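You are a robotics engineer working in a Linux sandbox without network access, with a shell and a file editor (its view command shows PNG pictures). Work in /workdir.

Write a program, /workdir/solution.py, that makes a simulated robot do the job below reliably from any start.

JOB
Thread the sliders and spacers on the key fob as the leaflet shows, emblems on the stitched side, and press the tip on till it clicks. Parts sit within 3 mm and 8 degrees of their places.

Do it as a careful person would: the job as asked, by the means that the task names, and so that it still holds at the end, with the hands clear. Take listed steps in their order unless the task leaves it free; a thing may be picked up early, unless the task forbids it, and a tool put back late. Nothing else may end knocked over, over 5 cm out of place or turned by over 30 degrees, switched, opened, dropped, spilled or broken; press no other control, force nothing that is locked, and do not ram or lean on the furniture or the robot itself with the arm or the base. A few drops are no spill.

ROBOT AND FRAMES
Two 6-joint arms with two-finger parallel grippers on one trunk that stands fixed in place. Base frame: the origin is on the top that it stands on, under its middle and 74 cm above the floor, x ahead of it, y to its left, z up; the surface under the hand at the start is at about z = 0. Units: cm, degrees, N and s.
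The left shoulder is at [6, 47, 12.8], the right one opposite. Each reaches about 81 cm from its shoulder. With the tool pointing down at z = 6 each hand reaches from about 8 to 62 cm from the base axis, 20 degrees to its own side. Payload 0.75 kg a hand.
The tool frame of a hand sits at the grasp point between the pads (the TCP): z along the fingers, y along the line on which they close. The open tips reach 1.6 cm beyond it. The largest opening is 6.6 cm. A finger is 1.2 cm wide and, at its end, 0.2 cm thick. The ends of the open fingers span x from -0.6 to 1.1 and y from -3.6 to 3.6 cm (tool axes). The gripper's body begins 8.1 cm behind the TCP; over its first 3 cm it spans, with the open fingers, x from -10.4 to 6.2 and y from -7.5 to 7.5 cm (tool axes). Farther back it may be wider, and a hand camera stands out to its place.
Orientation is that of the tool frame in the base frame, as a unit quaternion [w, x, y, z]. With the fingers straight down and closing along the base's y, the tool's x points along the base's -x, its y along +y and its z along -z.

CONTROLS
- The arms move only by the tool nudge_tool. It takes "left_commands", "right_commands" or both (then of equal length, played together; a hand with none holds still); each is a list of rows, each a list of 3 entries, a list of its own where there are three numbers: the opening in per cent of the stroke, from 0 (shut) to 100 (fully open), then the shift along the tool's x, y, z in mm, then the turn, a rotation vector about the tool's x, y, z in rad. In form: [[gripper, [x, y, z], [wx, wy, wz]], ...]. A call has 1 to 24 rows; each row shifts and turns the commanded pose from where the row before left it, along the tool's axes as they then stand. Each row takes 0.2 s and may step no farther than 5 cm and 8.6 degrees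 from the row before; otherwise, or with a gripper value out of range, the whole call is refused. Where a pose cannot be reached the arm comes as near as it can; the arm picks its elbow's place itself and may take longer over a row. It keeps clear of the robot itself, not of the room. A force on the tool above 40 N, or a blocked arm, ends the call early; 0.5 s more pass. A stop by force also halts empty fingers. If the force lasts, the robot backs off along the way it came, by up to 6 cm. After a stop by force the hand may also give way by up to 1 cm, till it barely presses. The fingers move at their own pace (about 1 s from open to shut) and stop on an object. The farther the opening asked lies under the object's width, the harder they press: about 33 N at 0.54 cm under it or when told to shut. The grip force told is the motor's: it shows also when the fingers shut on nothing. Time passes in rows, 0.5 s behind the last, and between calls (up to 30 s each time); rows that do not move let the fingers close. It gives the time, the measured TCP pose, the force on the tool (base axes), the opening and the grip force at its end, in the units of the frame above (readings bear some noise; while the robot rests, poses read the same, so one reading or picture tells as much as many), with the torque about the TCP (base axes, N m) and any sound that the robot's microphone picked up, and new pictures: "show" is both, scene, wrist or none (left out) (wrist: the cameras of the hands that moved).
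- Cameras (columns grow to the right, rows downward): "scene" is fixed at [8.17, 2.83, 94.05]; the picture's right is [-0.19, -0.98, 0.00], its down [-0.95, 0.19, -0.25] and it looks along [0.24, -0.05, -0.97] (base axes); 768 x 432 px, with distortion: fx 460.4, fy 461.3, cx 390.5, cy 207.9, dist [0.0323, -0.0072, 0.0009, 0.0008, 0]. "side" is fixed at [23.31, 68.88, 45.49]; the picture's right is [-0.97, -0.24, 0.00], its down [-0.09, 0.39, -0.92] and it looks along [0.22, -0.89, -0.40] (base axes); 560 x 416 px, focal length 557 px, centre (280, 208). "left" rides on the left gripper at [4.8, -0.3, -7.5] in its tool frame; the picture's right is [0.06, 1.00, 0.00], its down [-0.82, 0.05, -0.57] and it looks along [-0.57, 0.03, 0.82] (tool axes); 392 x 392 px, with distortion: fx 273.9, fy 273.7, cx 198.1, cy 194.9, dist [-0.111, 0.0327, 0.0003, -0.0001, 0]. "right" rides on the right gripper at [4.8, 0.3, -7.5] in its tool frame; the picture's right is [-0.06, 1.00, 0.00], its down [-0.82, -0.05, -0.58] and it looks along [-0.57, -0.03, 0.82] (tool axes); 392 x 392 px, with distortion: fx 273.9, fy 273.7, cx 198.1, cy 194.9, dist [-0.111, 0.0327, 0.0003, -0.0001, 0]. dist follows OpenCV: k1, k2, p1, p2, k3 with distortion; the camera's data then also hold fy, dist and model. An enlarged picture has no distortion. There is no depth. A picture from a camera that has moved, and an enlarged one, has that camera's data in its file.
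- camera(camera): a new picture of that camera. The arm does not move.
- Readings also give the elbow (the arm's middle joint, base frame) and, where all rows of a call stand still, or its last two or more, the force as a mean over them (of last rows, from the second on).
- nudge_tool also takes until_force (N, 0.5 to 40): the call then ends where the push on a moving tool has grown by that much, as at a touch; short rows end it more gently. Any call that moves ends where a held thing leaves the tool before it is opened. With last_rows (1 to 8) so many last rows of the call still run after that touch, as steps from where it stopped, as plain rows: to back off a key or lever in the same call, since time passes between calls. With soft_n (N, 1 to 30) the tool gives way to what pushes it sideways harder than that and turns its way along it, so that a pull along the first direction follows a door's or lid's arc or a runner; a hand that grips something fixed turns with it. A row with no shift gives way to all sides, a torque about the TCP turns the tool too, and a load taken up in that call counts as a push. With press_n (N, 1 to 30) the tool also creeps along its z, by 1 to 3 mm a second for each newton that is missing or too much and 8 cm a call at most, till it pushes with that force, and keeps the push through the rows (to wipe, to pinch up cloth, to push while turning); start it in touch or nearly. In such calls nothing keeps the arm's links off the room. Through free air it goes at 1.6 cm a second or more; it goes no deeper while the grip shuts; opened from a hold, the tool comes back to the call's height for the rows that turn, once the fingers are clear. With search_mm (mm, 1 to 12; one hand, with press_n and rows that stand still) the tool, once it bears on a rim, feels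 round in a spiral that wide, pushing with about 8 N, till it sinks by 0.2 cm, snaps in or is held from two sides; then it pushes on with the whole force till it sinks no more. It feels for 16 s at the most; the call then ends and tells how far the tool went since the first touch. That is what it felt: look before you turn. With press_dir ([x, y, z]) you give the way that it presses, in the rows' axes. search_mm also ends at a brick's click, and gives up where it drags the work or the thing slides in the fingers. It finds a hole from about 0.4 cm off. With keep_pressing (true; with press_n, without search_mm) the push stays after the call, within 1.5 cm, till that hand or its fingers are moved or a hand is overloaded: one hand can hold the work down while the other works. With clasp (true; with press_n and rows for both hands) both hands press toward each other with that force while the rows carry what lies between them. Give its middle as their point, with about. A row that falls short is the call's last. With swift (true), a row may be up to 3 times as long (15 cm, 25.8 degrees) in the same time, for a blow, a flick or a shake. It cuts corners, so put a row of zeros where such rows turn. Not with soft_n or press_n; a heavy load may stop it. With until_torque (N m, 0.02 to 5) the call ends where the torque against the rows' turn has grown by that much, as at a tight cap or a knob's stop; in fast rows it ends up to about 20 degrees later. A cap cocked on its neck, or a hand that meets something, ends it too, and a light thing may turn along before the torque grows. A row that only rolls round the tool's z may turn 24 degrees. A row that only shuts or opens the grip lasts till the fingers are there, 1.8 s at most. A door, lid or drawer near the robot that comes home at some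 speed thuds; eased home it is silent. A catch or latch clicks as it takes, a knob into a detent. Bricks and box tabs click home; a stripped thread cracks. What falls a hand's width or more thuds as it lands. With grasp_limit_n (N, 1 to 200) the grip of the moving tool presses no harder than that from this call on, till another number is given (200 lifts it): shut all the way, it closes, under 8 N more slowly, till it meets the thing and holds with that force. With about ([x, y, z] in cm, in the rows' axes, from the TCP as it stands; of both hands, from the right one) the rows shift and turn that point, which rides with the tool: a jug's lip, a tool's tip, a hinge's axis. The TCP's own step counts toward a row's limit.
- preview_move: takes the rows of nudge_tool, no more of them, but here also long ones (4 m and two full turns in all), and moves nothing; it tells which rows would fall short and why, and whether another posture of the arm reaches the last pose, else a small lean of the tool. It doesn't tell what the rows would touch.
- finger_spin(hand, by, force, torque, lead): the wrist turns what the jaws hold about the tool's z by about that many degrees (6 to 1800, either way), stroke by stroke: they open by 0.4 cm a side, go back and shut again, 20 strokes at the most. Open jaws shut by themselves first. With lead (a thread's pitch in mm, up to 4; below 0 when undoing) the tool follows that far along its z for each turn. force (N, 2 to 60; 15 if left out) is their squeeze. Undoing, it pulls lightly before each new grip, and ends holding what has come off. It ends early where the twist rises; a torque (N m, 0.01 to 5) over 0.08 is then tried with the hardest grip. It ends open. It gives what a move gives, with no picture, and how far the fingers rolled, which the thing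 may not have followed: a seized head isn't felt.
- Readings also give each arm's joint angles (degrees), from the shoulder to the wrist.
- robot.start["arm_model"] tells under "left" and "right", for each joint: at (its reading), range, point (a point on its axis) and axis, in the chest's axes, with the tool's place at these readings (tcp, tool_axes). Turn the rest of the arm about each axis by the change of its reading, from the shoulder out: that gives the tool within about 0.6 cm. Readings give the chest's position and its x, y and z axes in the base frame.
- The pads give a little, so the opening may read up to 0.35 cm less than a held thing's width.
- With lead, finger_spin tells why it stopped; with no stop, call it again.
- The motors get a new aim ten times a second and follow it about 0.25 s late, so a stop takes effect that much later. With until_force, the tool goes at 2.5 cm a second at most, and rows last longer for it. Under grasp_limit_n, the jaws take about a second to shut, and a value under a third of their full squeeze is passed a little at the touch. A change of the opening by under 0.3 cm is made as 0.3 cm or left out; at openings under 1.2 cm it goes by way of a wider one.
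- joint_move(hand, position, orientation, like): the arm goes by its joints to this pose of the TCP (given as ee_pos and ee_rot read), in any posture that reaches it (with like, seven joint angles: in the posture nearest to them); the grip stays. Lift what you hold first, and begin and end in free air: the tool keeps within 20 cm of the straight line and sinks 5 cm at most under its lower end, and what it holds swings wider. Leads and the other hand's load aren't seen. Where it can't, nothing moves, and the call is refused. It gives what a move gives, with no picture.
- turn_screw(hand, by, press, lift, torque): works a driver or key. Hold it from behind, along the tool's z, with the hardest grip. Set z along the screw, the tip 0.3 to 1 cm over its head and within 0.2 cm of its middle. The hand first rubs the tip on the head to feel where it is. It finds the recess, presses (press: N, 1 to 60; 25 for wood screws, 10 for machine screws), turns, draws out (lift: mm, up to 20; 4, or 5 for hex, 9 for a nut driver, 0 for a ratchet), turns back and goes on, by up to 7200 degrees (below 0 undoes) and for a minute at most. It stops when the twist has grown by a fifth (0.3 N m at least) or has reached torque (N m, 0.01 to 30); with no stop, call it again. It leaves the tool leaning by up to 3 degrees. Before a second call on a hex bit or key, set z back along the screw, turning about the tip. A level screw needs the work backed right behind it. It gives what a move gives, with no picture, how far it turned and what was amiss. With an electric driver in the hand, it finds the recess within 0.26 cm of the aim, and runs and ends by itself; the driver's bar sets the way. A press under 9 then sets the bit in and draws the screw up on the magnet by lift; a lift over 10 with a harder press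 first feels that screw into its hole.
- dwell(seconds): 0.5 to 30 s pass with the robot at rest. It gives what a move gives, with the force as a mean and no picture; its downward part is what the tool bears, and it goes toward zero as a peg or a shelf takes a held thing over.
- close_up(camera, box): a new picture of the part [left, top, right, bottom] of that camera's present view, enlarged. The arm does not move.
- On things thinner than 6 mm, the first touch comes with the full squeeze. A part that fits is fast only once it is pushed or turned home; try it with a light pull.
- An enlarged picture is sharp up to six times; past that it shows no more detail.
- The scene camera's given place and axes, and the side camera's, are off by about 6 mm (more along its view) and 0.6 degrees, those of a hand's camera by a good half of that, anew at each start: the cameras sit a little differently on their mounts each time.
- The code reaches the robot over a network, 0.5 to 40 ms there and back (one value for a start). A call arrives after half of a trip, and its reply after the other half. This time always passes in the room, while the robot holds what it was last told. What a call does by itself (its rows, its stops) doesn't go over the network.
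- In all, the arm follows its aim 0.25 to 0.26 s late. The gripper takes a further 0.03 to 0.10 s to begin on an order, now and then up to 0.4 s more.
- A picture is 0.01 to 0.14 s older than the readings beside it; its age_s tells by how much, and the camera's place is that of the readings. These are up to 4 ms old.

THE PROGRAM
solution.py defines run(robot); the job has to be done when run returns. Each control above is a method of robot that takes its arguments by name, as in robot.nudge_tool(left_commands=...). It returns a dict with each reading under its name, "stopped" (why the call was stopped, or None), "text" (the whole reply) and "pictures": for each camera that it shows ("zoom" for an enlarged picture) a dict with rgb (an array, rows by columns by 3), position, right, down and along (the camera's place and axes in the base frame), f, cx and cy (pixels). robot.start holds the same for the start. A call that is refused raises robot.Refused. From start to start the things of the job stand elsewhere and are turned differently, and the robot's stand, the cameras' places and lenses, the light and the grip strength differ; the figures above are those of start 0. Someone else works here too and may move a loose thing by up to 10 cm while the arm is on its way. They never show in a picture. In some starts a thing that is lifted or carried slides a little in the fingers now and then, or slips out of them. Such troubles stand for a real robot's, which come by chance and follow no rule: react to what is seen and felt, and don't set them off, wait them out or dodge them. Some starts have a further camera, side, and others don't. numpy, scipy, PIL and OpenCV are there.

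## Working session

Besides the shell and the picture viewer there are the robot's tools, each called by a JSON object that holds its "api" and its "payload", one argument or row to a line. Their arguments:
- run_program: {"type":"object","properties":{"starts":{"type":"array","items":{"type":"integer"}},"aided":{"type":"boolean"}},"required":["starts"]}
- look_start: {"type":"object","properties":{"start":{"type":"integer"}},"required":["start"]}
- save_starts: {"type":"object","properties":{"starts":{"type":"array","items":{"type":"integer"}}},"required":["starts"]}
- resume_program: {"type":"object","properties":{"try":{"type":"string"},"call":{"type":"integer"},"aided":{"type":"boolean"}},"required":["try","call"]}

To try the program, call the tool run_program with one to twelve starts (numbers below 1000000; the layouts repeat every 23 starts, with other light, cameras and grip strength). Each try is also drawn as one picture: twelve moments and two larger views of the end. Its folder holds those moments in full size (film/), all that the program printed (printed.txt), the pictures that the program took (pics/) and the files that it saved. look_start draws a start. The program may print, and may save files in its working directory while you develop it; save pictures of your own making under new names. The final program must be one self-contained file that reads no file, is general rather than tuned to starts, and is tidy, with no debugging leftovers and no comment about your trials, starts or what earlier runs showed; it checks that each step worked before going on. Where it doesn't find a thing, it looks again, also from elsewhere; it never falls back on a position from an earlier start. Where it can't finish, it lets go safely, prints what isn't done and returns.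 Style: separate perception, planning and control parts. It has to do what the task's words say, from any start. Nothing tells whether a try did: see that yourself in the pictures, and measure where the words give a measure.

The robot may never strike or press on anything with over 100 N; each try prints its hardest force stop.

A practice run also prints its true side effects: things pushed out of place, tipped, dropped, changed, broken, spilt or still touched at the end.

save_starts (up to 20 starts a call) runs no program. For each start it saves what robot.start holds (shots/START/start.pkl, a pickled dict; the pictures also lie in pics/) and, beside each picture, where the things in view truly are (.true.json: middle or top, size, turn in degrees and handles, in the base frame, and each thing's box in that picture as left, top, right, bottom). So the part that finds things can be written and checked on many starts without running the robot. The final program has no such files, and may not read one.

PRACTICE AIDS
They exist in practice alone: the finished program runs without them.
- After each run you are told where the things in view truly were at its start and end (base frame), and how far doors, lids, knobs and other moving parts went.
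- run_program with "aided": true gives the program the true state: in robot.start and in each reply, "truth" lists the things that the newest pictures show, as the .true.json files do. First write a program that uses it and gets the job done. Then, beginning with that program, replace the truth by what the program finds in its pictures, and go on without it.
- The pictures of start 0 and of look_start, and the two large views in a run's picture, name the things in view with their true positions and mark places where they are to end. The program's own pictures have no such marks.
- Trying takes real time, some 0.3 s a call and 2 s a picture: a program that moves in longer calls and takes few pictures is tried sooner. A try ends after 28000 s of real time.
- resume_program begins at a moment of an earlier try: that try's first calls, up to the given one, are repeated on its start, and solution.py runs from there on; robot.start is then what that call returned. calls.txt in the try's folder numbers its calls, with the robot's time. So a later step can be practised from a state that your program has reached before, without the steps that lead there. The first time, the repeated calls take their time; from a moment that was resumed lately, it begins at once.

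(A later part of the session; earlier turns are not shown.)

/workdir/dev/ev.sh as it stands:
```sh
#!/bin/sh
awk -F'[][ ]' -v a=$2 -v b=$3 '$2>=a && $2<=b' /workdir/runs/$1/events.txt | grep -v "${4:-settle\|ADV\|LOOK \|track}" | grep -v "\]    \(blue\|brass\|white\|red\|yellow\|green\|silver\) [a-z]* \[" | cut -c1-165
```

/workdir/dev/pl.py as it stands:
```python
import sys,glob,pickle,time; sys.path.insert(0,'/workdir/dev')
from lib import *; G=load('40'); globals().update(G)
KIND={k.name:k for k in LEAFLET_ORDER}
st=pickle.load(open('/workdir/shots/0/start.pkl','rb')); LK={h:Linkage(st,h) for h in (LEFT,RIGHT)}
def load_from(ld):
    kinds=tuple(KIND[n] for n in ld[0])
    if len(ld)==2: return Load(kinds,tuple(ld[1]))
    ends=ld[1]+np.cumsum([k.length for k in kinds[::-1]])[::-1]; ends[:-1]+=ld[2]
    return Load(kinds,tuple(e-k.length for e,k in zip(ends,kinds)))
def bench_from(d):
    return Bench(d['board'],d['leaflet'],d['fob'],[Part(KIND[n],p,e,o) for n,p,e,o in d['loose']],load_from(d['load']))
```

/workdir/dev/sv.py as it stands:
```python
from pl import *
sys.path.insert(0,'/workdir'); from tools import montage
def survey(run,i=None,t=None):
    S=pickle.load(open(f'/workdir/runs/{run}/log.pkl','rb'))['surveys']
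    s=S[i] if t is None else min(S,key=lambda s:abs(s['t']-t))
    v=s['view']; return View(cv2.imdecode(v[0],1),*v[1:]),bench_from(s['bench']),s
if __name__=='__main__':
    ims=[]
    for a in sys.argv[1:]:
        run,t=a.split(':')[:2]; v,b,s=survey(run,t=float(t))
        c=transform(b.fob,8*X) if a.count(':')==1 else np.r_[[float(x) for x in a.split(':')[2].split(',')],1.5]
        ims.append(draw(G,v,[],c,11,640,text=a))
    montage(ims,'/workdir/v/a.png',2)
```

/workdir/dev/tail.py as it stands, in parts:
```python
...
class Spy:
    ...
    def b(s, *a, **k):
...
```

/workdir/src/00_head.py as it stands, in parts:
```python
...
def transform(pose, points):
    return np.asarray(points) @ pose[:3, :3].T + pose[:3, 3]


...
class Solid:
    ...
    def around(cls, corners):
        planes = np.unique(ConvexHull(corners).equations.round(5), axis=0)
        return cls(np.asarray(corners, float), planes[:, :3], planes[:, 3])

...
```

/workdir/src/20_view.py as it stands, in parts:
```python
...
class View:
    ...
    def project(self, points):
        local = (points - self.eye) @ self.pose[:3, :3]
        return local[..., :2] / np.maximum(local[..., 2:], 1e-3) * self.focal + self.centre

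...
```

{"api": "run_program", "payload": {
  "starts": [366,367,364,365,353,345,350,360,363,355,362,358]
}}

```text
start 366: the program ran to its end; ended at 729 s after 467 calls; force stops 0; side effects: none; picture: runs/025_start366/film.png
truly, at the start (base frame, cm): slider key fob middle [30.7, 11.6, 2.0], turned 84.0 degrees; blue slider middle [39.6, 21.2, 2.0], turned -140.0 degrees; brass spacer middle [43.8, 1.1, 2.0], turned 90.0 degrees; white slider middle [42.0, 6.7, 2.0], turned -120.0 degrees; brass spacer middle [42.5, -7.7, 2.0], turned 10.0 degrees; red slider middle [36.2, -2.4, 2.0], turned -11.0 degrees; brass spacer middle [33.7, 28.7, 2.0], turned -63.0 degrees; yellow slider middle [43.9, 14.8, 2.0], turned -146.0 degrees; brass spacer middle [46.5, 4.4, 2.0], turned 176.0 degrees; green slider middle [25.6, 26.9, 2.0], turned 161.0 degrees; silver strap tip middle [25.3, -6.5, 2.0], turned -96.0 degrees; key fob board middle [33.6, 9.8, 0.7], turned -96.0 degrees; key fob leaflet middle [65.8, 6.1, 13.3], turned -94.0 degrees
truly, at the end (base frame, cm): slider key fob middle [30.9, 11.4, 2.0], turned -78.0 degrees; blue slider middle [31.0, 13.2, 2.0], turned -96.0 degrees; brass spacer middle [30.7, 9.9, 2.0], turned 85.0 degrees; white slider middle [30.8, 11.0, 2.0], turned -96.0 degrees; brass spacer middle [30.5, 7.7, 2.0], turned 85.0 degrees; red slider middle [30.6, 8.8, 2.0], turned 85.0 degrees; brass spacer middle [30.9, 12.1, 2.0], turned -96.0 degrees; yellow slider middle [30.4, 6.6, 2.0], turned -95.0 degrees; brass spacer middle [30.3, 5.5, 2.0], turned 85.0 degrees; green slider middle [30.2, 4.4, 2.0], turned -95.0 degrees; silver strap tip middle [30.1, 2.5, 2.0], turned -161.0 degrees; yellow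 duster middle [31.2, 65.9, 2.3], its own corners [[42.1, 68.5, 0.2], [32.7, 66.9, 0.1], [23.5, 56.8, 0.1], [33.2, 68.8, 6.2]], 20% lying open; key fob board middle [33.6, 9.8, 0.7], turned -96.0 degrees; edge gum pot middle [71.5, -47.5, 4.2], turned -105.0 degrees; rolled hide middle [72.5, 60.5, 13.5], turned 130.0 degrees; rolled hide middle [71.0, 71.5, 17.0], turned 130.0 degrees
[728] Done: all parts are on the fob, and the tip has clicked.
[728] threaded 10 sim 728.5 cpu 296 real 2472 looks 87 calls 467

start 367: the program ran to its end; ended at 772 s after 480 calls; force stops 0; side effects: none; picture: runs/025_start367/film.png
truly, at the start (base frame, cm): slider key fob middle [32.6, 14.0, 2.0], turned 90.0 degrees; blue slider middle [50.7, 5.1, 0.6], turned -10.0 degrees; brass spacer middle [47.9, 21.9, 2.0], turned 65.0 degrees; white slider middle [37.1, 18.1, 2.0], turned 1.0 degrees; brass spacer middle [46.1, -2.5, 2.0], turned 151.0 degrees; red slider middle [47.9, -7.5, 2.0], turned -106.0 degrees; brass spacer middle [29.8, 36.2, 2.0], turned -12.0 degrees; yellow slider middle [38.0, 32.7, 2.0], turned 26.0 degrees; brass spacer middle [37.4, -2.7, 2.0], turned 11.0 degrees; green slider middle [35.7, 37.0, 2.0], turned -73.0 degrees; silver strap tip middle [29.2, -4.5, 2.0], turned -90.0 degrees; key fob board middle [35.6, 12.6, 0.7], turned -90.0 degrees; key fob leaflet middle [66.1, 18.7, 13.3], turned -86.0 degrees; yellow duster middle [31.2, 65.9, 2.3], its own corners [[42.1, 68.5, 0.2], [32.7, 66.9, 0.1], [23.5, 56.8, 0.1], [33.2, 68.8, 6.2]], 20% lying open
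truly, at the end (base frame, cm): slider key fob middle [32.7, 13.9, 2.0], turned -132.0 degrees; blue slider middle [32.6, 15.7, 2.0], turned 91.0 degrees; brass spacer middle [32.6, 14.6, 2.0], turned 91.0 degrees; white slider middle [32.6, 13.5, 2.0], turned 91.0 degrees; brass spacer middle [32.7, 8.0, 2.0], turned -89.0 degrees; red slider middle [32.7, 11.3, 2.0], turned -89.0 degrees; brass spacer middle [32.7, 10.2, 2.0], turned -89.0 degrees; yellow slider middle [32.7, 9.1, 2.0], turned 91.0 degrees; brass spacer middle [32.7, 12.4, 2.0], turned 91.0 degrees; green slider middle [32.7, 6.9, 2.0], turned -89.0 degrees; silver strap tip middle [32.8, 5.0, 2.0], turned -54.0 degrees; yellow duster middle [31.2, 65.9, 2.3], its own corners [[42.1, 68.5, 0.2], [32.7, 66.9, 0.1], [23.5, 56.8, 0.1], [33.2, 68.8, 6.2]], 20% lying open; key fob board middle [35.6, 12.6, 0.7], turned -90.0 degrees; key fob leaflet middle [66.1, 18.7, 13.3], turned -86.0 degrees; edge gum pot middle [71.5, -47.5, 4.2], turned -105.0 degrees; rolled hide middle [72.5, 60.5, 13.5], turned 130.0 degrees
[772] Done: all parts are on the fob, and the tip has clicked.
[772] threaded 10 sim 771.7 cpu 289 real 2506 looks 89 calls 480

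start 364: the program ran to its end; ended at 850 s after 532 calls; force stops 0; side effects: none; picture: runs/025_start364/film.png
truly, at the start (base frame, cm): slider key fob middle [31.7, 11.3, 2.0], turned 90.0 degrees; blue slider middle [51.5, -0.6, 0.6], turned 160.0 degrees; brass spacer middle [47.2, 16.5, 2.0], turned -20.0 degrees; white slider middle [50.0, 27.6, 1.2], turned -92.0 degrees; brass spacer middle [41.6, -10.8, 2.0], turned 75.0 degrees; red slider middle [41.6, -3.4, 2.0], turned -30.0 degrees; brass spacer middle [28.4, 31.6, 2.0], turned -134.0 degrees; yellow slider middle [36.9, -6.3, 2.0], turned 144.0 degrees; brass spacer middle [46.4, 12.4, 2.0], turned 6.0 degrees; green slider middle [33.9, 35.3, 2.0], turned -121.0 degrees; silver strap tip middle [28.3, -7.2, 2.0], turned -90.0 degrees; key fob board middle [34.7, 9.9, 0.7], turned -90.0 degrees; key fob leaflet middle [65.7, 5.1, 13.3], turned -85.0 degrees; yellow duster middle [31.2, 60.9, 2.3], its own corners [[42.1, 63.5, 0.2], [32.7, 61.8, 0.1], [23.5, 51.8, 0.1], [33.3, 63.8, 6.2]], 20% lying open
truly, at the end (base frame, cm): slider key fob middle [32.1, 11.2, 2.0], turned -53.0 degrees; blue slider middle [32.1, 13.0, 2.0], turned -89.0 degrees; brass spacer middle [32.2, 5.3, 2.0], turned -89.0 degrees; white slider middle [32.1, 10.8, 2.0], turned -89.0 degrees; brass spacer middle [32.2, 7.5, 2.0], turned 91.0 degrees; red slider middle [32.1, 8.6, 2.0], turned 91.0 degrees; brass spacer middle [32.1, 11.9, 2.0], turned -89.0 degrees; yellow slider middle [32.2, 6.4, 2.0], turned -89.0 degrees; brass spacer middle [32.1, 9.7, 2.0], turned 91.0 degrees; green slider middle [32.2, 4.1, 2.0], turned -89.0 degrees; silver strap tip middle [32.3, 2.3,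 2.0], turned -140.0 degrees; yellow duster middle [31.2, 60.9, 2.3], its own corners [[42.1, 63.5, 0.2], [32.7, 61.8, 0.1], [23.5, 51.8, 0.1], [33.3, 63.8, 6.2]], 20% lying open; key fob board middle [34.7, 9.9, 0.7], turned -90.0 degrees; rolled hide middle [72.5, 55.5, 13.5], turned 130.0 degrees; edge gum pot middle [71.5, -52.5, 4.2], turned -105.0 degrees; rolled hide middle [71.0, 66.5, 17.0], turned 130.0 degrees
[246] Looking again, as the blue slider is not where it was.
[850] Done: all parts are on the fob, and the tip has clicked.
[850] threaded 10 sim 849.8 cpu 329 real 2567 looks 99 calls 532

start 365: the program ran to its end; ended at 745 s after 456 calls; force stops 0; side effects: none; picture: runs/025_start365/film.png
truly, at the start (base frame, cm): slider key fob middle [31.3, 9.3, 2.0], turned 89.0 degrees; blue slider middle [41.1, -0.8, 2.0], turned 71.0 degrees; brass spacer middle [38.0, 27.3, 2.0], turned -171.0 degrees; white slider middle [43.5, 9.8, 2.0], turned 155.0 degrees; brass spacer middle [39.1, 15.5, 2.0], turned -144.0 degrees; red slider middle [51.0, -12.9, 0.6], turned -169.0 degrees; brass spacer middle [28.9, 34.6, 2.0], turned -1.0 degrees; yellow slider middle [36.6, 4.3, 2.0], turned -6.0 degrees; brass spacer middle [43.5, -7.8, 2.0], turned -150.0 degrees; green slider middle [25.2, 32.6, 2.0], turned -39.0 degrees; silver strap tip middle [27.5, -9.2, 2.0], turned -91.0 degrees; key fob board middle [34.3, 7.8, 0.7], turned -91.0 degrees; yellow duster middle [31.2, 60.9, 2.3], its own corners [[42.1, 63.5, 0.2], [32.7, 61.8, 0.1], [23.5, 51.8, 0.1], [33.3, 63.8, 6.2]], 20% lying open; rolled hide middle [72.5, 55.5, 13.5], turned 130.0 degrees; key fob leaflet middle [67.6, 11.0, 13.3], turned -88.0 degrees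; rolled hide middle [71.0, 66.5, 17.0], turned 130.0 degrees
truly, at the end (base frame, cm): slider key fob middle [31.7, 9.2, 2.0], turned 1.0 degrees; blue slider middle [31.6, 11.0, 2.0], turned 90.0 degrees; brass spacer middle [31.6, 5.5, 2.0], turned -90.0 degrees; white slider middle [31.6, 8.8, 2.0], turned 90.0 degrees; brass spacer middle [31.6, 7.7, 2.0], turned -90.0 degrees; red slider middle [31.6, 6.6, 2.0], turned -90.0 degrees; brass spacer middle [31.6, 3.3, 2.0], turned -90.0 degrees; yellow slider middle [31.6, 4.4, 2.0], turned 90.0 degrees; brass spacer middle [31.6, 9.9, 2.0], turned -90.0 degrees; green slider middle [31.6, 2.2, 2.0], turned -90.0 degrees; silver strap tip middle [31.7, 0.3, 2.0], turned -101.0 degrees; yellow duster middle [31.2, 60.9, 2.3], its own corners [[42.1, 63.5, 0.2], [32.7, 61.8, 0.1], [23.5, 51.8, 0.1], [33.3, 63.8, 6.2]], 20% lying open; key fob board middle [34.3, 7.8, 0.7], turned -91.0 degrees; rolled hide middle [72.5, 55.5, 13.5], turned 130.0 degrees; edge gum pot middle [71.5, -52.5, 4.2], turned -105.0 degrees; rolled hide middle [71.0, 66.5, 17.0], turned 130.0 degrees
[744] Done: all parts are on the fob, and the tip has clicked.
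[744] threaded 10 sim 744.3 cpu 286 real 2494 looks 86 calls 456

start 353: the program ran to its end; ended at 842 s after 550 calls; force stops 0; side effects: none; picture: runs/025_start353/film.png
truly, at the start (base frame, cm): slider key fob middle [32.0, 6.2, 2.0], turned 89.0 degrees; blue slider middle [39.7, 9.2, 2.0], turned -11.0 degrees; brass spacer middle [47.9, 9.1, 2.0], turned -152.0 degrees; white slider middle [43.1, 19.7, 2.0], turned 163.0 degrees; brass spacer middle [42.1, -2.1, 2.0], turned -106.0 degrees; red slider middle [36.5, -0.2, 2.0], turned 47.0 degrees; brass spacer middle [35.0, 34.5, 2.0], turned 115.0 degrees; yellow slider middle [47.4, -6.6, 2.0], turned 175.0 degrees; brass spacer middle [42.6, 0.6, 2.0], turned -81.0 degrees; green slider middle [31.1, 25.9, 2.0], turned -154.0 degrees; silver strap tip middle [28.0, -12.3, 2.0], turned -92.0 degrees; key fob board middle [35.0, 4.6, 0.7], turned -92.0 degrees; key fob leaflet middle [62.2, 13.2, 13.3], turned -92.0 degrees
truly, at the end (base frame, cm): slider key fob middle [32.2, 6.0, 2.0], turned -115.0 degrees; blue slider middle [32.3, 7.8, 2.0], turned -91.0 degrees; brass spacer middle [32.1, 0.1, 2.0], turned -91.0 degrees; white slider middle [32.2, 5.6, 2.0], turned 89.0 degrees; brass spacer middle [32.3, 6.7, 2.0], turned -91.0 degrees; red slider middle [32.2, 3.4, 2.0], turned 89.0 degrees; brass spacer middle [32.2, 4.5, 2.0], turned 89.0 degrees; yellow slider middle [32.2, 1.2, 2.0], turned -91.0 degrees; brass spacer middle [32.2, 2.3, 2.0], turned -91.0 degrees; green slider middle [32.1, -1.0, 2.0], turned -91.0 degrees; silver strap tip middle [32.1, -2.9, 2.0], turned -40.0 degrees; yellow duster middle [31.2, 60.9, 2.3], its own corners [[42.1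, 63.5, 0.2], [32.7, 61.8, 0.1], [23.5, 51.8, 0.1], [33.3, 63.8, 6.2]], 20% lying open; rolled hide middle [72.5, 55.5, 13.5], turned 130.0 degrees; key fob leaflet middle [62.2, 13.2, 13.3], turned -92.0 degrees; edge gum pot middle [71.5, -52.5, 4.2], turned -105.0 degrees; key fob board middle [35.0, 4.6, 0.7], turned -92.0 degrees
[64] Looking again, as the white slider was not grasped.
[842] Done: all parts are on the fob, and the tip has clicked.
[842] threaded 10 sim 841.7 cpu 335 real 2614 looks 92 calls 550

start 345: the program ran to its end; ended at 815 s after 523 calls; force stops 0; side effects: none; picture: runs/025_start345/film.png
truly, at the start (base frame, cm): slider key fob middle [32.5, -7.0, 2.0], turned 90.0 degrees; blue slider middle [51.1, -18.7, 0.6], turned -86.0 degrees; brass spacer middle [46.8, -6.9, 2.0], turned 166.0 degrees; white slider middle [40.7, -9.3, 2.0], turned 59.0 degrees; brass spacer middle [50.9, -13.3, 0.4], turned -75.0 degrees; red slider middle [45.5, -11.4, 2.0], turned -171.0 degrees; brass spacer middle [28.2, 16.5, 2.0], turned 102.0 degrees; yellow slider middle [41.3, 8.4, 2.0], turned -55.0 degrees; brass spacer middle [40.9, 0.5, 2.0], turned 64.0 degrees; green slider middle [25.1, 8.9, 2.0], turned -66.0 degrees; silver strap tip middle [29.0, -25.5, 2.0], turned -90.0 degrees; key fob board middle [35.5, -8.5, 0.7], turned -90.0 degrees; key fob leaflet middle [64.8, -3.1, 13.3], turned -90.0 degrees; yellow duster middle [31.2, 45.9, 2.3], its own corners [[42.1, 48.5, 0.2], [32.7, 46.9, 0.1], [23.5, 36.8, 0.1], [33.2, 48.8, 6.2]], 20% lying open
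truly, at the end (base frame, cm): slider key fob middle [32.6, -7.1, 2.0], turned -76.0 degrees; blue slider middle [32.6, -5.3, 2.0], turned -90.0 degrees; brass spacer middle [32.6, -10.8, 2.0], turned 90.0 degrees; white slider middle [32.6, -7.5, 2.0], turned 90.0 degrees; brass spacer middle [32.6, -8.6, 2.0], turned -90.0 degrees; red slider middle [32.6, -9.7, 2.0], turned -90.0 degrees; brass spacer middle [32.6, -13.0, 2.0], turned 90.0 degrees; yellow slider middle [32.6, -11.9, 2.0], turned -90.0 degrees; brass spacer middle [32.6, -6.4, 2.0], turned 90.0 degrees; green slider middle [32.6, -14.2, 2.0], turned -90.0 degrees; silver strap tip middle [32.6, -16.1, 2.0], turned -162.0 degrees; yellow duster middle [31.2, 45.9, 2.3], its own corners [[42.1, 48.5, 0.2], [32.7, 46.9, 0.1], [23.5, 36.8, 0.1], [33.2, 48.8, 6.2]], 20% lying open; rolled hide middle [71.0, 51.5, 17.0], turned 130.0 degrees; rolled hide middle [72.5, 40.5, 13.5], turned 130.0 degrees; key fob board middle [35.5, -8.5, 0.7], turned -90.0 degrees
[815] Done: all parts are on the fob, and the tip has clicked.
[815] threaded 10 sim 814.6 cpu 298 real 2645 looks 95 calls 523

start 350: the program ran to its end; ended at 768 s after 494 calls; force stops 0; side effects: none; picture: runs/025_start350/film.png
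truly, at the start (base frame, cm): slider key fob middle [32.5, -7.0, 2.0], turned 90.0 degrees; blue slider middle [45.2, -23.7, 2.0], turned 17.0 degrees; brass spacer middle [51.2, 11.3, 0.4], turned -166.0 degrees; white slider middle [42.1, -19.0, 2.0], turned -68.0 degrees; brass spacer middle [50.6, 2.2, 0.6], turned 176.0 degrees; red slider middle [37.5, -26.4, 2.0], turned 165.0 degrees; brass spacer middle [34.6, 12.7, 2.0], turned 147.0 degrees; yellow slider middle [51.2, -11.6, 0.6], turned -44.0 degrees; brass spacer middle [41.5, -11.6, 2.0], turned -64.0 degrees; green slider middle [34.2, 18.6, 2.0], turned -93.0 degrees; silver strap tip middle [29.0, -25.5, 2.0], turned -90.0 degrees; key fob board middle [35.5, -8.5, 0.7], turned -90.0 degrees; key fob leaflet middle [66.9, -9.4, 13.3], turned -90.0 degrees; yellow duster middle [31.2, 45.9, 2.3], its own corners [[42.1, 48.5, 0.2], [32.7, 46.8, 0.1], [23.5, 36.8, 0.1], [33.3, 48.8, 6.2]], 20% lying open
truly, at the end (base frame, cm): slider key fob middle [32.7, -7.0, 2.0], turned -134.0 degrees; blue slider middle [32.7, -5.2, 2.0], turned 90.0 degrees; brass spacer middle [32.7, -10.7, 2.0], turned -90.0 degrees; white slider middle [32.7, -7.4, 2.0], turned -90.0 degrees; brass spacer middle [32.7, -8.5, 2.0], turned 90.0 degrees; red slider middle [32.7, -9.6, 2.0], turned -90.0 degrees; brass spacer middle [32.7, -6.3, 2.0], turned 90.0 degrees; yellow slider middle [32.7, -11.8, 2.0], turned 90.0 degrees; brass spacer middle [32.7, -12.9, 2.0], turned -90.0 degrees; green slider middle [32.7, -14.0, 2.0], turned -90.0 degrees; silver strap tip middle [32.7, -15.9, 2.0], turned -71.0 degrees; yellow duster middle [31.2, 45.9, 2.3], its own corners [[42.1, 48.5, 0.2], [32.7, 46.8, 0.1],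 [23.5, 36.8, 0.1], [33.3, 48.8, 6.2]], 20% lying open; rolled hide middle [71.0, 51.5, 17.0], turned 130.0 degrees; rolled hide middle [72.5, 40.5, 13.5], turned 130.0 degrees; key fob board middle [35.5, -8.5, 0.7], turned -90.0 degrees
[767] Done: all parts are on the fob, and the tip has clicked.
[767] threaded 10 sim 767.0 cpu 298 real 2589 looks 89 calls 494

start 360: the program ran to its end; ended at 738 s after 430 calls; force stops 0; side effects: none; picture: runs/025_start360/film.png
truly, at the start (base frame, cm): slider key fob middle [32.5, -7.0, 2.0], turned 90.0 degrees; blue slider middle [37.0, -30.4, 2.0], turned 162.0 degrees; brass spacer middle [37.5, 2.7, 2.0], turned -5.0 degrees; white slider middle [40.4, -16.0, 2.0], turned 167.0 degrees; brass spacer middle [38.0, -11.3, 2.0], turned 163.0 degrees; red slider middle [50.4, -29.4, 1.2], turned -90.0 degrees; brass spacer middle [30.0, 17.8, 2.0], turned -169.0 degrees; yellow slider middle [46.3, -11.8, 2.0], turned -179.0 degrees; brass spacer middle [45.5, -6.5, 2.0], turned -89.0 degrees; green slider middle [36.8, 13.7, 2.0], turned -31.0 degrees; silver strap tip middle [29.0, -25.5, 2.0], turned -90.0 degrees; key fob board middle [35.5, -8.5, 0.7], turned -90.0 degrees; key fob leaflet middle [65.6, -5.4, 13.3], turned -91.0 degrees; yellow duster middle [31.2, 45.9, 2.3], its own corners [[42.1, 48.5, 0.2], [32.7, 46.9, 0.1], [23.5, 36.8, 0.1], [33.2, 48.8, 6.2]], 20% lying open
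truly, at the end (base frame, cm): slider key fob middle [32.8, -7.1, 2.0], turned -35.0 degrees; blue slider middle [32.8, -5.3, 2.0], turned -89.0 degrees; brass spacer middle [32.9, -8.6, 2.0], turned 91.0 degrees; white slider middle [32.8, -7.5, 2.0], turned 91.0 degrees; brass spacer middle [32.9, -13.0, 2.0], turned 91.0 degrees; red slider middle [32.9, -9.7, 2.0], turned -89.0 degrees; brass spacer middle [32.8, -6.4, 2.0], turned -89.0 degrees; yellow slider middle [32.9, -11.9, 2.0], turned -89.0 degrees; brass spacer middle [32.9, -10.8, 2.0], turned -89.0 degrees; green slider middle [32.9, -14.1, 2.0], turned -89.0 degrees; silver strap tip middle [33.0, -16.0, 2.0], turned -110.0 degrees; yellow duster middle [31.2, 45.9, 2.3], its own corners [[42.1, 48.5, 0.2], [32.7, 46.9, 0.1], [23.5, 36.8, 0.1], [33.2, 48.8, 6.2]], 20% lying open; rolled hide middle [71.0, 51.5, 17.0], turned 130.0 degrees; rolled hide middle [72.5, 40.5, 13.5], turned 130.0 degrees; key fob board middle [35.5, -8.5, 0.7], turned -90.0 degrees
[737] Done: all parts are on the fob, and the tip has clicked.
[737] threaded 10 sim 736.9 cpu 302 real 2611 looks 85 calls 430

start 363: the program ran to its end; ended at 852 s after 528 calls; force stops 0; side effects: none; picture: runs/025_start363/film.png
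truly, at the start (base frame, cm): slider key fob middle [32.3, -5.0, 2.0], turned 91.0 degrees; blue slider middle [48.9, 3.1, 2.0], turned 49.0 degrees; brass spacer middle [45.9, -11.0, 2.0], turned 148.0 degrees; white slider middle [40.5, -6.9, 2.0], turned 123.0 degrees; brass spacer middle [43.1, 0.7, 2.0], turned 131.0 degrees; red slider middle [39.5, 3.1, 2.0], turned 17.0 degrees; brass spacer middle [33.6, 18.7, 2.0], turned -107.0 degrees; yellow slider middle [48.1, -22.5, 2.0], turned -61.0 degrees; brass spacer middle [50.2, -3.3, 0.4], turned 172.0 degrees; green slider middle [28.5, 20.8, 2.0], turned 115.0 degrees; silver strap tip middle [29.0, -23.6, 2.0], turned -89.0 degrees; key fob board middle [35.3, -6.5, 0.7], turned -89.0 degrees; key fob leaflet middle [62.5, -18.9, 13.3], turned -92.0 degrees; yellow duster middle [31.2, 45.9, 2.3], its own corners [[42.1, 48.5, 0.2], [32.7, 46.8, 0.1], [23.5, 36.8, 0.1], [33.3, 48.8, 6.2]], 20% lying open
truly, at the end (base frame, cm): slider key fob middle [32.8, -5.2, 2.0], turned -34.0 degrees; blue slider middle [32.8, -3.5, 2.0], turned 91.0 degrees; brass spacer middle [32.9, -11.2, 2.0], turned 91.0 degrees; white slider middle [32.8, -5.7, 2.0], turned 91.0 degrees; brass spacer middle [32.9, -9.0, 2.0], turned 91.0 degrees; red slider middle [32.9, -7.9, 2.0], turned -89.0 degrees; brass spacer middle [32.8, -6.8, 2.0], turned 91.0 degrees; yellow slider middle [32.9, -10.1, 2.0], turned 91.0 degrees; brass spacer middle [32.8, -4.6, 2.0], turned -89.0 degrees; green slider middle [33.0, -12.3, 2.0], turned -89.0 degrees; silver strap tip middle [33.0, -14.1, 2.0], turned -97.0 degrees; yellow duster middle [31.2, 45.9, 2.3], its own corners [[42.1, 48.5, 0.2], [32.7, 46.8, 0.1], [23.5, 36.8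, 0.1], [33.3, 48.8, 6.2]], 20% lying open; rolled hide middle [71.0, 51.5, 17.0], turned 130.0 degrees; rolled hide middle [72.5, 40.5, 13.5], turned 130.0 degrees; key fob leaflet middle [62.5, -18.9, 13.3], turned -92.0 degrees; key fob board middle [35.3, -6.5, 0.7], turned -89.0 degrees
[851] Done: all parts are on the fob, and the tip has clicked.
[851] threaded 10 sim 850.9 cpu 309 real 2636 looks 93 calls 528

start 355: the program ran to its end; ended at 741 s after 455 calls; force stops 0; side effects: none; picture: runs/025_start355/film.png
truly, at the start (base frame, cm): slider key fob middle [31.0, -0.3, 2.0], turned 87.0 degrees; blue slider middle [43.2, 8.6, 2.0], turned 175.0 degrees; brass spacer middle [41.6, -11.1, 2.0], turned 69.0 degrees; white slider middle [36.0, 1.1, 2.0], turned -26.0 degrees; brass spacer middle [43.7, -17.8, 2.0], turned -57.0 degrees; red slider middle [39.7, -14.5, 2.0], turned -104.0 degrees; brass spacer middle [34.1, 13.3, 2.0], turned -73.0 degrees; yellow slider middle [40.2, 1.9, 2.0], turned 109.0 degrees; brass spacer middle [45.0, -4.2, 2.0], turned 115.0 degrees; green slider middle [26.5, 21.5, 2.0], turned -39.0 degrees; silver strap tip middle [26.4, -18.6, 2.0], turned -93.0 degrees; key fob board middle [33.9, -2.0, 0.7], turned -93.0 degrees; key fob leaflet middle [66.1, -2.6, 13.3], turned -93.0 degrees
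truly, at the end (base frame, cm): slider key fob middle [31.0, -0.4, 2.0], turned -40.0 degrees; blue slider middle [31.1, 1.4, 2.0], turned 86.0 degrees; brass spacer middle [31.1, 0.3, 2.0], turned 86.0 degrees; white slider middle [31.0, -0.8, 2.0], turned -93.0 degrees; brass spacer middle [30.7, -6.3, 2.0], turned -93.0 degrees; red slider middle [30.9, -3.0, 2.0], turned -93.0 degrees; brass spacer middle [30.9, -1.9, 2.0], turned -93.0 degrees; yellow slider middle [30.7, -5.2, 2.0], turned 87.0 degrees; brass spacer middle [30.8, -4.1, 2.0], turned 87.0 degrees; green slider middle [30.6, -7.4, 2.0], turned 87.0 degrees; silver strap tip middle [30.5, -9.3, 2.0], turned -149.0 degrees; yellow duster middle [31.2, 50.9, 2.3], its own corners [[42.1, 53.5, 0.2], [32.7, 51.9, 0.1], [23.5, 41.8, 0.1], [33.2, 53.8, 6.2]], 20% lying open; rolled hide middle [72.5, 45.5, 13.5], turned 130.0 degrees; rolled hide middle [71.0, 56.5, 17.0], turned 130.0 degrees; edge gum pot middle [71.5, -62.5, 4.2], turned -105.0 degrees
[38] Looking again, as the blue slider is not where it was.
[740] Done: all parts are on the fob, and the tip has clicked.
[740] threaded 10 sim 740.5 cpu 316 real 2565 looks 86 calls 455

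start 362: the program ran to its end; ended at 859 s after 532 calls; force stops 0; side effects: none; picture: runs/025_start362/film.png
truly, at the start (base frame, cm): slider key fob middle [31.4, 3.3, 2.0], turned 89.0 degrees; blue slider middle [37.0, -6.7, 2.0], turned -76.0 degrees; brass spacer middle [51.4, 7.8, 0.6], turned 1.0 degrees; white slider middle [38.3, 13.8, 2.0], turned -114.0 degrees; brass spacer middle [47.6, 13.3, 2.0], turned 73.0 degrees; red slider middle [42.0, -0.8, 2.0], turned -168.0 degrees; brass spacer middle [34.2, 19.1, 2.0], turned -113.0 degrees; yellow slider middle [49.3, -2.8, 0.6], turned 9.0 degrees; brass spacer middle [36.0, 10.2, 2.0], turned -160.0 degrees; green slider middle [34.2, 24.1, 2.0], turned 154.0 degrees; silver strap tip middle [27.6, -15.1, 2.0], turned -91.0 degrees; key fob board middle [34.4, 1.8, 0.7], turned -91.0 degrees; key fob leaflet middle [65.7, -8.4, 13.3], turned -85.0 degrees
truly, at the end (base frame, cm): slider key fob middle [31.3, 3.2, 2.0], turned -120.0 degrees; blue slider middle [31.3, 5.0, 2.0], turned -91.0 degrees; brass spacer middle [31.2, -2.7, 2.0], turned -91.0 degrees; white slider middle [31.3, 2.8, 2.0], turned -91.0 degrees; brass spacer middle [31.2, -0.5, 2.0], turned 89.0 degrees; red slider middle [31.2, 0.6, 2.0], turned -91.0 degrees; brass spacer middle [31.3, 3.9, 2.0], turned -91.0 degrees; yellow slider middle [31.2, -1.6, 2.0], turned 89.0 degrees; brass spacer middle [31.3, 1.7, 2.0], turned -91.0 degrees; green slider middle [31.2, -3.8, 2.0], turned 89.0 degrees; silver strap tip middle [31.2, -5.7, 2.0], turned -31.0 degrees; yellow duster middle [31.2, 55.9, 2.3], its own corners [[42.1, 58.5, 0.2], [32.7, 56.9, 0.1], [23.5, 46.8, 0.1], [33.2,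 58.8, 6.2]], 20% lying open; rolled hide middle [72.5, 50.5, 13.5], turned 130.0 degrees; rolled hide middle [71.0, 61.5, 17.0], turned 130.0 degrees; edge gum pot middle [71.5, -57.5, 4.2], turned -105.0 degrees; key fob leaflet middle [65.7, -8.4, 13.3], turned -85.0 degrees
[859] Done: all parts are on the fob, and the tip has clicked.
[859] threaded 10 sim 858.6 cpu 318 real 2593 looks 100 calls 532

start 358: the program ran to its end; ended at 855 s after 475 calls; force stops 0; side effects: none; picture: runs/025_start358/film.png
truly, at the start (base frame, cm): slider key fob middle [32.5, 3.0, 2.0], turned 90.0 degrees; blue slider middle [38.2, -3.1, 2.0], turned -53.0 degrees; brass spacer middle [49.4, 7.2, 2.0], turned -170.0 degrees; white slider middle [39.2, -12.9, 2.0], turned -140.0 degrees; brass spacer middle [50.7, -15.9, 1.2], turned -90.0 degrees; red slider middle [51.0, -12.6, 0.6], turned 18.0 degrees; brass spacer middle [28.2, 22.9, 2.0], turned -11.0 degrees; yellow slider middle [42.4, -4.1, 2.0], turned 125.0 degrees; brass spacer middle [45.5, -19.8, 2.0], turned -52.0 degrees; green slider middle [28.9, 28.8, 2.0], turned 110.0 degrees; silver strap tip middle [29.0, -15.5, 2.0], turned -90.0 degrees; key fob board middle [35.5, 1.5, 0.7], turned -90.0 degrees; key fob leaflet middle [65.5, -6.4, 13.3], turned -96.0 degrees
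truly, at the end (base frame, cm): slider key fob middle [32.8, 2.9, 2.0], turned -119.0 degrees; blue slider middle [32.8, 4.7, 2.0], turned -89.0 degrees; brass spacer middle [32.9, -3.1, 2.0], turned -89.0 degrees; white slider middle [32.8, 2.4, 2.0], turned -89.0 degrees; brass spacer middle [32.8, 3.5, 2.0], turned -89.0 degrees; red slider middle [32.8, 0.2, 2.0], turned 91.0 degrees; brass spacer middle [32.8, 1.3, 2.0], turned 91.0 degrees; yellow slider middle [32.9, -2.0, 2.0], turned 91.0 degrees; brass spacer middle [32.9, -0.9, 2.0], turned 91.0 degrees; green slider middle [32.9, -4.2, 2.0], turned -89.0 degrees; silver strap tip middle [33.0, -6.0, 2.0], turned -38.0 degrees; yellow duster middle [31.2, 55.9, 2.3], its own corners [[42.1, 58.5, 0.2], [32.7, 56.8, 0.1], [23.5, 46.8, 0.1], [33.3, 58.8, 6.2]], 20% lying open; rolled hide middle [72.5, 50.5, 13.5], turned 130.0 degrees; rolled hide middle [71.0, 61.5, 17.0], turned 130.0 degrees; edge gum pot middle [71.5, -57.5, 4.2], turned -105.0 degrees; key fob board middle [35.5, 1.5, 0.7], turned -90.0 degrees
[121] Looking again, as the brass spacer is not where it was.
[854] Done: all parts are on the fob, and the tip has clicked.
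[854] threaded 10 sim 854.5 cpu 347 real 2754 looks 91 calls 475
```

```bash
cd /workdir/dev && cat > ends.py <<'E'
from sv import *
ims=[]
for f in sorted(glob.glob(f'/workdir/runs/{sys.argv[1]}_*/log.pkl')):
    n=f.split('/')[-2]; v,b,s=survey(n,i=-1)
    c=transform(b.fob,8*X); w=v.around(c,10,32); im=np.ascontiguousarray(w.rgb[...,::-1])
    d=w.project(transform(b.fob,0*X))-w.project(c); M=cv2.getRotationMatrix2D((320,320),np.degrees(np.arctan2(d[1],d[0])),1)
    im=cv2.warpAffine(im,M,(640,640))[255:385]; im=np.ascontiguousarray((np.clip(im/np.percentile(im,99.5),0,1)*255).astype(np.uint8)); cv2.putText(im,n,(2,12),0,.45,(255,255,0),1); ims.append(im)
while len(ims)%2: ims.append(ims[0]*0)
cv2.imwrite('/workdir/v/a.png',np.vstack([np.hstack(ims[i:i+2]) for i in range(0,len(ims),2)]))
E
python3 ends.py 025; cd ..; dev/ev.sh 025_start353 0 140 "ADV" | cut -c1-170; for r in "364 225 290" "355 20 70" "358 100 150"; do set -- $r; echo "== $1"; dev/ev.sh 025_start$1 $2 $3 | cut -c1-150; done; grep -c "BACK OFF" runs/025*/events.txt
```

```text
[1 L1 c2] fingers 0.99 [ 0.49 -0.14 -0.08]
[3 L2 c4] fingers 0.99 [ 0.13  0.2  -0.06]
[3 L2 c4] SURVEY
[10 L2 c20]    find fob 0.78
[10 L2 c20]    load 0 of 0 [] share 0.78 slid -0.0
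[10 L2 c20]   load 0 fob [31.66 -3.16  1.97] 89.4 board [34.76  4.2   0.7 ]
[10 L2 c20] LAY_OUT blue slider left -0>-0 [39.48  8.83  1.95] [25.88 -2.64  1.95]
[10 L2 c20] APPROACH left lean -0 open 2.8 cost 0.0 blue slider [39.48  8.83  1.95]
[10 L2 c20] CALIBRATE left
[28 L3 c23] bench from above 0.81 [-0.32 -0.29  0.93] [-2.9  1.5  0.9]
[28 L3 c23]    learn l moved hand [ 0.1  -0.41 -0.5 ] [ 2.9 -1.4 -0.9] thing [-0.  0.  0.] [-0.  0.  0.] err [ 0.1  -0.41 -0.5 ] [ 2.9 -1.4 -0.9]
[34 L4 c26]    sight blue slider merit 12.0 share 0.98 [ 0.08 -0.2  -0.34] [-0.6 -0.2 -0.2] reach 1.4
[34 L4 c26]    emblem 0.55
[34 L4 c26]    learn l moved hand [-0.06  0.18  0.26] [0.1 0.2 0.1] thing [ 0.01 -0.04 -0.01] [-0.   0.   0.1] err [ 0.04 -0.21 -0.2 ] [ 3.  -1.  -0.8]
[34 L4 c26] TAKE left lean -0 open 2.8 cost 0.0 blue slider [39.49  8.79  1.95]
[36 L4 c28]    settle l 1 tries [-0.01 -0.03 -0.04]
[38 L4 c30]    settle l 1 tries [-0.05 -0.03 -0.04]
[39 L4 c31]    close 1.4 1.27 33.1
[41 L5 c33]    track 0.98 len 9.1 [ 0.01  0.02 -0.04] [ 0.2 -0.6  0.1] chi 0.1
[41 L5 c33] SET_DOWN left
[46 L5 c37]    settle l 0 tries [ 0.12 -0.01  0.01]
[50 L6 c41]    sight blue slider merit 12.0 share 0.96 [0.1  0.01 0.12] [ 0.   0.8 -0.1] reach 1.4
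[50 L6 c41]    emblem 0.59
[50 L6 c41]    learn l moved hand [-0.04 -0.   -0.07] [ 0. -0. -0.] thing [0.09 0.02 0.  ] [-0.   0.  -0.5] err [ 0.18 -0.26 -0.29] [ 2.8 -1.5 -0.8]
[50 L6 c41] LAY_OUT white slider left -0>0 [42.74 19.36  1.95] [23.31 -6.6   1.95]
[50 L6 c41] APPROACH left lean -0 open 2.8 cost 0.0 white slider [42.74 19.36  1.95]
[55 L7 c45]    sight white slider merit 10.8 share 0.99 [ 0.07 -0.26 -0.12] [ 0.4 -0.   0.7] reach 1.4
[55 L7 c45]    emblem 0.59
[55 L7 c45]    learn l moved hand [-0.06  0.22  0.07] [ 0.2  0.1 -0.1] thing [ 0.01 -0.04 -0.  ] [0.  0.  0.5] err [-0.14 -0.01 -0.22] [ 3.1 -0.7 -1. ]
[55 L7 c45] TAKE left lean 0 open 2.8 cost 0.0 white slider [42.75 19.32  1.95]
[58 L7 c49]    settle l 3 tries [-0.04 -0.09 -0.03]
[60 L7 c51]    settle l 1 tries [0.   0.01 0.  ]
[61 L7 c52]    close 1.4 0.0 25.5
[64 L7 c54] PRINT Looking again, as the white slider was not grasped.
[64 L7 c54] SURVEY
[69 L7 c69]    find fob 0.86
[69 L7 c69]    load 0 of 0 [] share 0.86 slid -0.0
[69 L7 c69]   load 0 fob [31.63 -3.17  1.95] 88.9 board [34.76  4.2   0.7 ]
[69 L7 c69] LAY_OUT white slider left -0>0 [41.01 13.18  1.95] [23.31 -6.6   1.95]
[69 L7 c69] APPROACH left lean -0 open 2.8 cost 0.0 white slider [41.01 13.18  1.95]
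[69 L7 c69] CALIBRATE left
[86 L8 c72] bench from above 0.79 [-0.08  0.21  0.13] [ 0.1 -0.3  0. ]
[86 L8 c72]    learn l moved hand [ 0.14 -0.17 -0.15] [-0.1  0.3 -0. ] thing [-0.  0.  0.] [ 0. -0.  0.] err [ 0.17 -0.34 -0.54] [ 2.8 -1.  -0.9]
[92 L9 c75]    sight white slider merit 10.4 share 0.99 [ 0.16 -0.09 -0.19] [0.1 0.  0.4] reach 1.4
[92 L9 c75]    emblem 0.61
[92 L9 c75]    learn l moved hand [-0.13  0.09  0.11] [0.  0.1 0.1] thing [ 0.02 -0.02 -0.  ] [0.  0.  0.3] err [-0.02 -0.16 -0.3 ] [ 2.9 -0.6 -0.9]
[92 L9 c75] TAKE left lean 0 open 2.8 cost 0.0 white slider [41.03 13.16  1.95]
[96 L9 c79]    settle l 3 tries [ 0.02  0.   -0.09]
[97 L9 c80]    settle l 0 tries [-0.09 -0.06  0.03]
[98 L9 c81]    close 1.4 1.27 33.4
[99 L10 c83]    track 0.8 len 8.5 [-0.   -0.04 -0.03] [ 0.2 -0.   0. ] chi 0.1
[99 L10 c83] SET_DOWN left
[107 L10 c90]    settle l 3 tries [-0.01  0.16 -0.07]
[111 L11 c94]    sight white slider merit 12.1 share 0.99 [0.02 0.21 0.06] [1.  0.8 0.2] reach 1.5
[111 L11 c94]    emblem 0.71
[111 L11 c94]    learn l moved hand [-0.01 -0.06 -0.06] [-0.1 -0.  -0. ] thing [0.01 0.13 0.  ] [ 0.  0. -0.] err [ 0.36 -0.44 -0.41] [ 2.4 -1.6 -0.6]
[111 L11 c94] LAY_OUT red slider left -0>1 [36.27 -0.63  1.94] [23.46  1.4   1.95]
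[111 L11 c94] APPROACH left lean -0 open 3.7 cost 0.0 red slider [36.27 -0.63  1.94]
[115 L12 c98]    sight red slider merit 13.3 share 0.93 [ 0.14 -0.05 -0.2 ] [ 1.3 -0.7 -0.1] reach 1.4
[115 L12 c98]    emblem 0.58
[115 L12 c98]    learn l moved hand [-0.08  0.06  0.12] [-0.1  0.2  0. ] thing [ 0.02 -0.02 -0.  ] [ 0.  -0.  -0.1] err [ 0.14 -0.23 -0.3 ] [ 2.6 -1.  -0.5]
[115 L12 c98] TAKE left lean 1 open 3.7 cost 0.0 red slider [36.29 -0.64  1.95]
[118 L12 c101]    settle l 2 tries [-0.03 -0.05  0.08]
[119 L12 c103]    settle l 1 tries [ 0.07  0.05 -0.05]
[121 L12 c104]    close 2.3 2.24 32.8
[122 L13 c106]    track 0.95 len 12.1 [0.11 0.   0.11] [0.1 1.1 0.3] chi 1.1
[122 L13 c106] SET_DOWN left
[129 L13 c111]    settle l 1 tries [ 0.08 -0.04  0.08]
[133 L14 c115]    sight red slider merit 13.8 share 0.93 [-0.01 -0.   -0.08] [ 0.6 -0.2  0.4] reach 1.4
[133 L14 c115]    emblem 0.53
[133 L14 c115]    learn l moved hand [0.   0.   0.08] [-0. -0. -0.] thing [-0.   -0.01 -0.  ] [ 0.  -0.   0.2] err [ 0.23 -0.35 -0.2 ] [ 2.4 -1.3 -0.9]
[133 L14 c115] LAY_OUT brass spacer left -0>0 [34.53 34.16  1.95] [41.03  5.08  1.95]
[133 L14 c115] APPROACH left lean -0 open 2.2 cost 0.0 brass spacer [34.53 34.16  1.95]
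[138 L15 c119]    sight brass spacer merit 6.5 share 0.87 [ 0.03 -0.24 -0.09] [-3.6 -0.9 -1.9] reach 1.9
[138 L15 c119]    learn l moved hand [-0.01  0.16  0.07] [ 0.3  0.  -0. ] thing [ 0.   -0.02 -0.  ] [-0.   0.  -0.8] err [-0.38 -0.09 -0.11] [ 2.9  0.1 -1.3]
[138 L15 c119] TAKE left lean 0 open 2.2 cost 0.0 brass spacer [34.53 34.14  1.95]
== 364
[228 L26 c177]    learn l moved hand [-0.15 -0.12 -0.16] [ 0.3  0.2 -0.3] thing [0.04 0.02 0.01] [-0.   0.   0.1] err [ 0.23 -0.59 -0.38] [ 1.5 -1.5 -
[232 L27 c179]    learn l moved hand [-0.01 -0.01  0.04] [0. 0. 0.] thing [ 0.    0.01 -0.  ] [-0. -0. -0.] err [ 0.2  -0.61 -0.32] [ 1.5 -1.4 -2.4]
[237 L27 c181]    close 2.2 2.2 32.9
[239 L28 c184] APPROACH right lean 28 open 3.7 cost 0.2 blue slider [26.57  2.42  1.95]
[246 L29 c187] PRINT Looking again, as the blue slider is not where it was.
[246 L29 c187] SURVEY
[246 L29 c187] FREE_FOB
[251 L29 c190] SET_DOWN left
[264 L30 c208]    find fob 0.93
[264 L30 c208]    load 0 of 0 [] share 0.93 slid -0.0
[264 L30 c208]   load 0 fob [32.47  1.93  1.89] 90.3 board [35.49  9.4   0.67]
[264 L30 c208] LAY_OUT blue slider left -0>-0 [29.23  9.23  1.95] [26.76  2.38  1.95]
[264 L30 c208] APPROACH left lean -0 open 3.7 cost 0.0 blue slider [29.23  9.23  1.95]
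[264 L30 c208] CALIBRATE left
[290 L31 c211] bench from above 0.93 [-0.    0.13 -0.1 ] [ 0.9 -0.2 -0.2]
[290 L31 c211]    learn l moved hand [ 0.03  0.07 -0.02] [-0.8  0.2  0.2] thing [-0. -0.  0.] [ 0. -0. -0.] err [ 0.6  -0.43 -0.17] [ 0.4 -1.7 -1.6]
== 355
[28 L3 c23] bench from above 0.82 [ 0.5  -0.98 -0.58] [ 1.1 -2.5  0.3]
[28 L3 c23]    learn l moved hand [0.11 1.22 0.37] [-1.   2.3 -0.2] thing [-0.   -0.01 -0.  ] [ 0. -0.  0.] err [0.11 1.22 0.37] [-1.   2.3 -0.2]
[38 L4 c27] PRINT Looking again, as the blue slider is not where it was.
[38 L4 c27] SURVEY
[45 L4 c42]    find fob 0.92
[45 L4 c42]    load 0 of 0 [] share 0.92 slid -0.0
[45 L4 c42]   load 0 fob [30.38 -8.54  2.  ] 86.1 board [33.89 -1.38  0.7 ]
[45 L4 c42] LAY_OUT blue slider left -0>-0 [47.04 15.09  1.95] [22.46 -3.58  1.95]
[45 L4 c42] APPROACH left lean -0 open 2.8 cost 0.0 blue slider [47.04 15.09  1.95]
[45 L4 c42] CALIBRATE left
[64 L5 c45] bench from above 0.86 [-0.23  0.03  0.16] [-0.4 -0.6 -0.3]
[64 L5 c45]    learn l moved hand [ 0.32 -0.12 -0.12] [0.4 0.6 0.3] thing [-0.  0.  0.] [-0. -0. -0.] err [0.43 1.08 0.24] [-0.6  2.8  0.1]
[70 L6 c48]    sight blue slider merit 12.4 share 0.98 [0.05 0.34 0.07] [ 0.1  0.9 -0.5] reach 1.4
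[70 L6 c48]    emblem 0.53
[70 L6 c48]    learn l moved hand [-0.08 -0.29 -0.02] [-0.1 -0.2  0.2] thing [0.01 0.04 0.  ] [-0.   0.  -0.2] err [0.31 0.77 0.23] [-0.8  2.4  0.5]
[70 L6 c48] TAKE left lean -0 open 2.8 cost 0.0 blue slider [47.05 15.13  1.95]
== 358
[105 L10 c71]    sight red slider merit 12.9 share 0.91 [-0.02  0.02 -0.2 ] [0.8 1.9 0.3] reach 1.4
[105 L10 c71]    emblem 0.55
[105 L10 c71]    learn r moved hand [ 0.   -0.01  0.11] [-0.1 -0.  -0. ] thing [ 0.03  0.01 -0.  ] [0.  0.  0.3] err [-0.25  0.71 -0.27] [-1.8 -2.6 -3
[105 L10 c71] LAY_OUT brass spacer left -0>-0 [27.95 23.52  1.95] [24.07 -0.87  1.95]
[105 L10 c71] APPROACH left lean -0 open 2.2 cost 0.0 brass spacer [27.95 23.52  1.95]
[121 L11 c78]    sight brass spacer merit -5.6 share 0.2 [ 2.61  1.95 -0.99] [ 7.2 89.5 10.3] reach 1.7
[121 L12 c79]    sight brass spacer merit -5.3 share 0.0 [3.07 1.29 0.01] [  0.2   0.2 -69.7] reach 2.0
[121 L12 c79] PRINT Looking again, as the brass spacer is not where it was.
[121 L12 c79] SURVEY
[127 L12 c93]    find fob 0.93
[127 L12 c93]    load 0 of 0 [] share 0.93 slid -0.0
[127 L12 c93]   load 0 fob [32.31 -5.27  1.98] 90.0 board [35.31  2.15  0.7 ]
[127 L12 c93] LAY_OUT brass spacer left -0>-0 [24.39 15.55  1.95] [24.07 -0.86  1.95]
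[127 L12 c93] APPROACH left lean -0 open 3.7 cost 0.0 brass spacer [24.39 15.55  1.95]
[127 L12 c93] CALIBRATE left
[145 L13 c96] bench from above 0.82 [-0.05  0.04  0.02] [-0.2  0.8  0.1]
[145 L13 c96]    learn l moved hand [-0.13 -0.09  0.01] [ 0.2 -0.8 -0.1] thing [ 0.  0. -0.] [-0.  0. -0.] err [-0.45  0.9   0.23] [-0.4 -0.3 -1.9]
runs/025_start345/events.txt:0
runs/025_start350/events.txt:1
runs/025_start353/events.txt:0
runs/025_start355/events.txt:1
runs/025_start358/events.txt:0
runs/025_start360/events.txt:0
runs/025_start362/events.txt:1
runs/025_start363/events.txt:0
runs/025_start364/events.txt:0
runs/025_start365/events.txt:0
runs/025_start366/events.txt:0
runs/025_start367/events.txt:0
```

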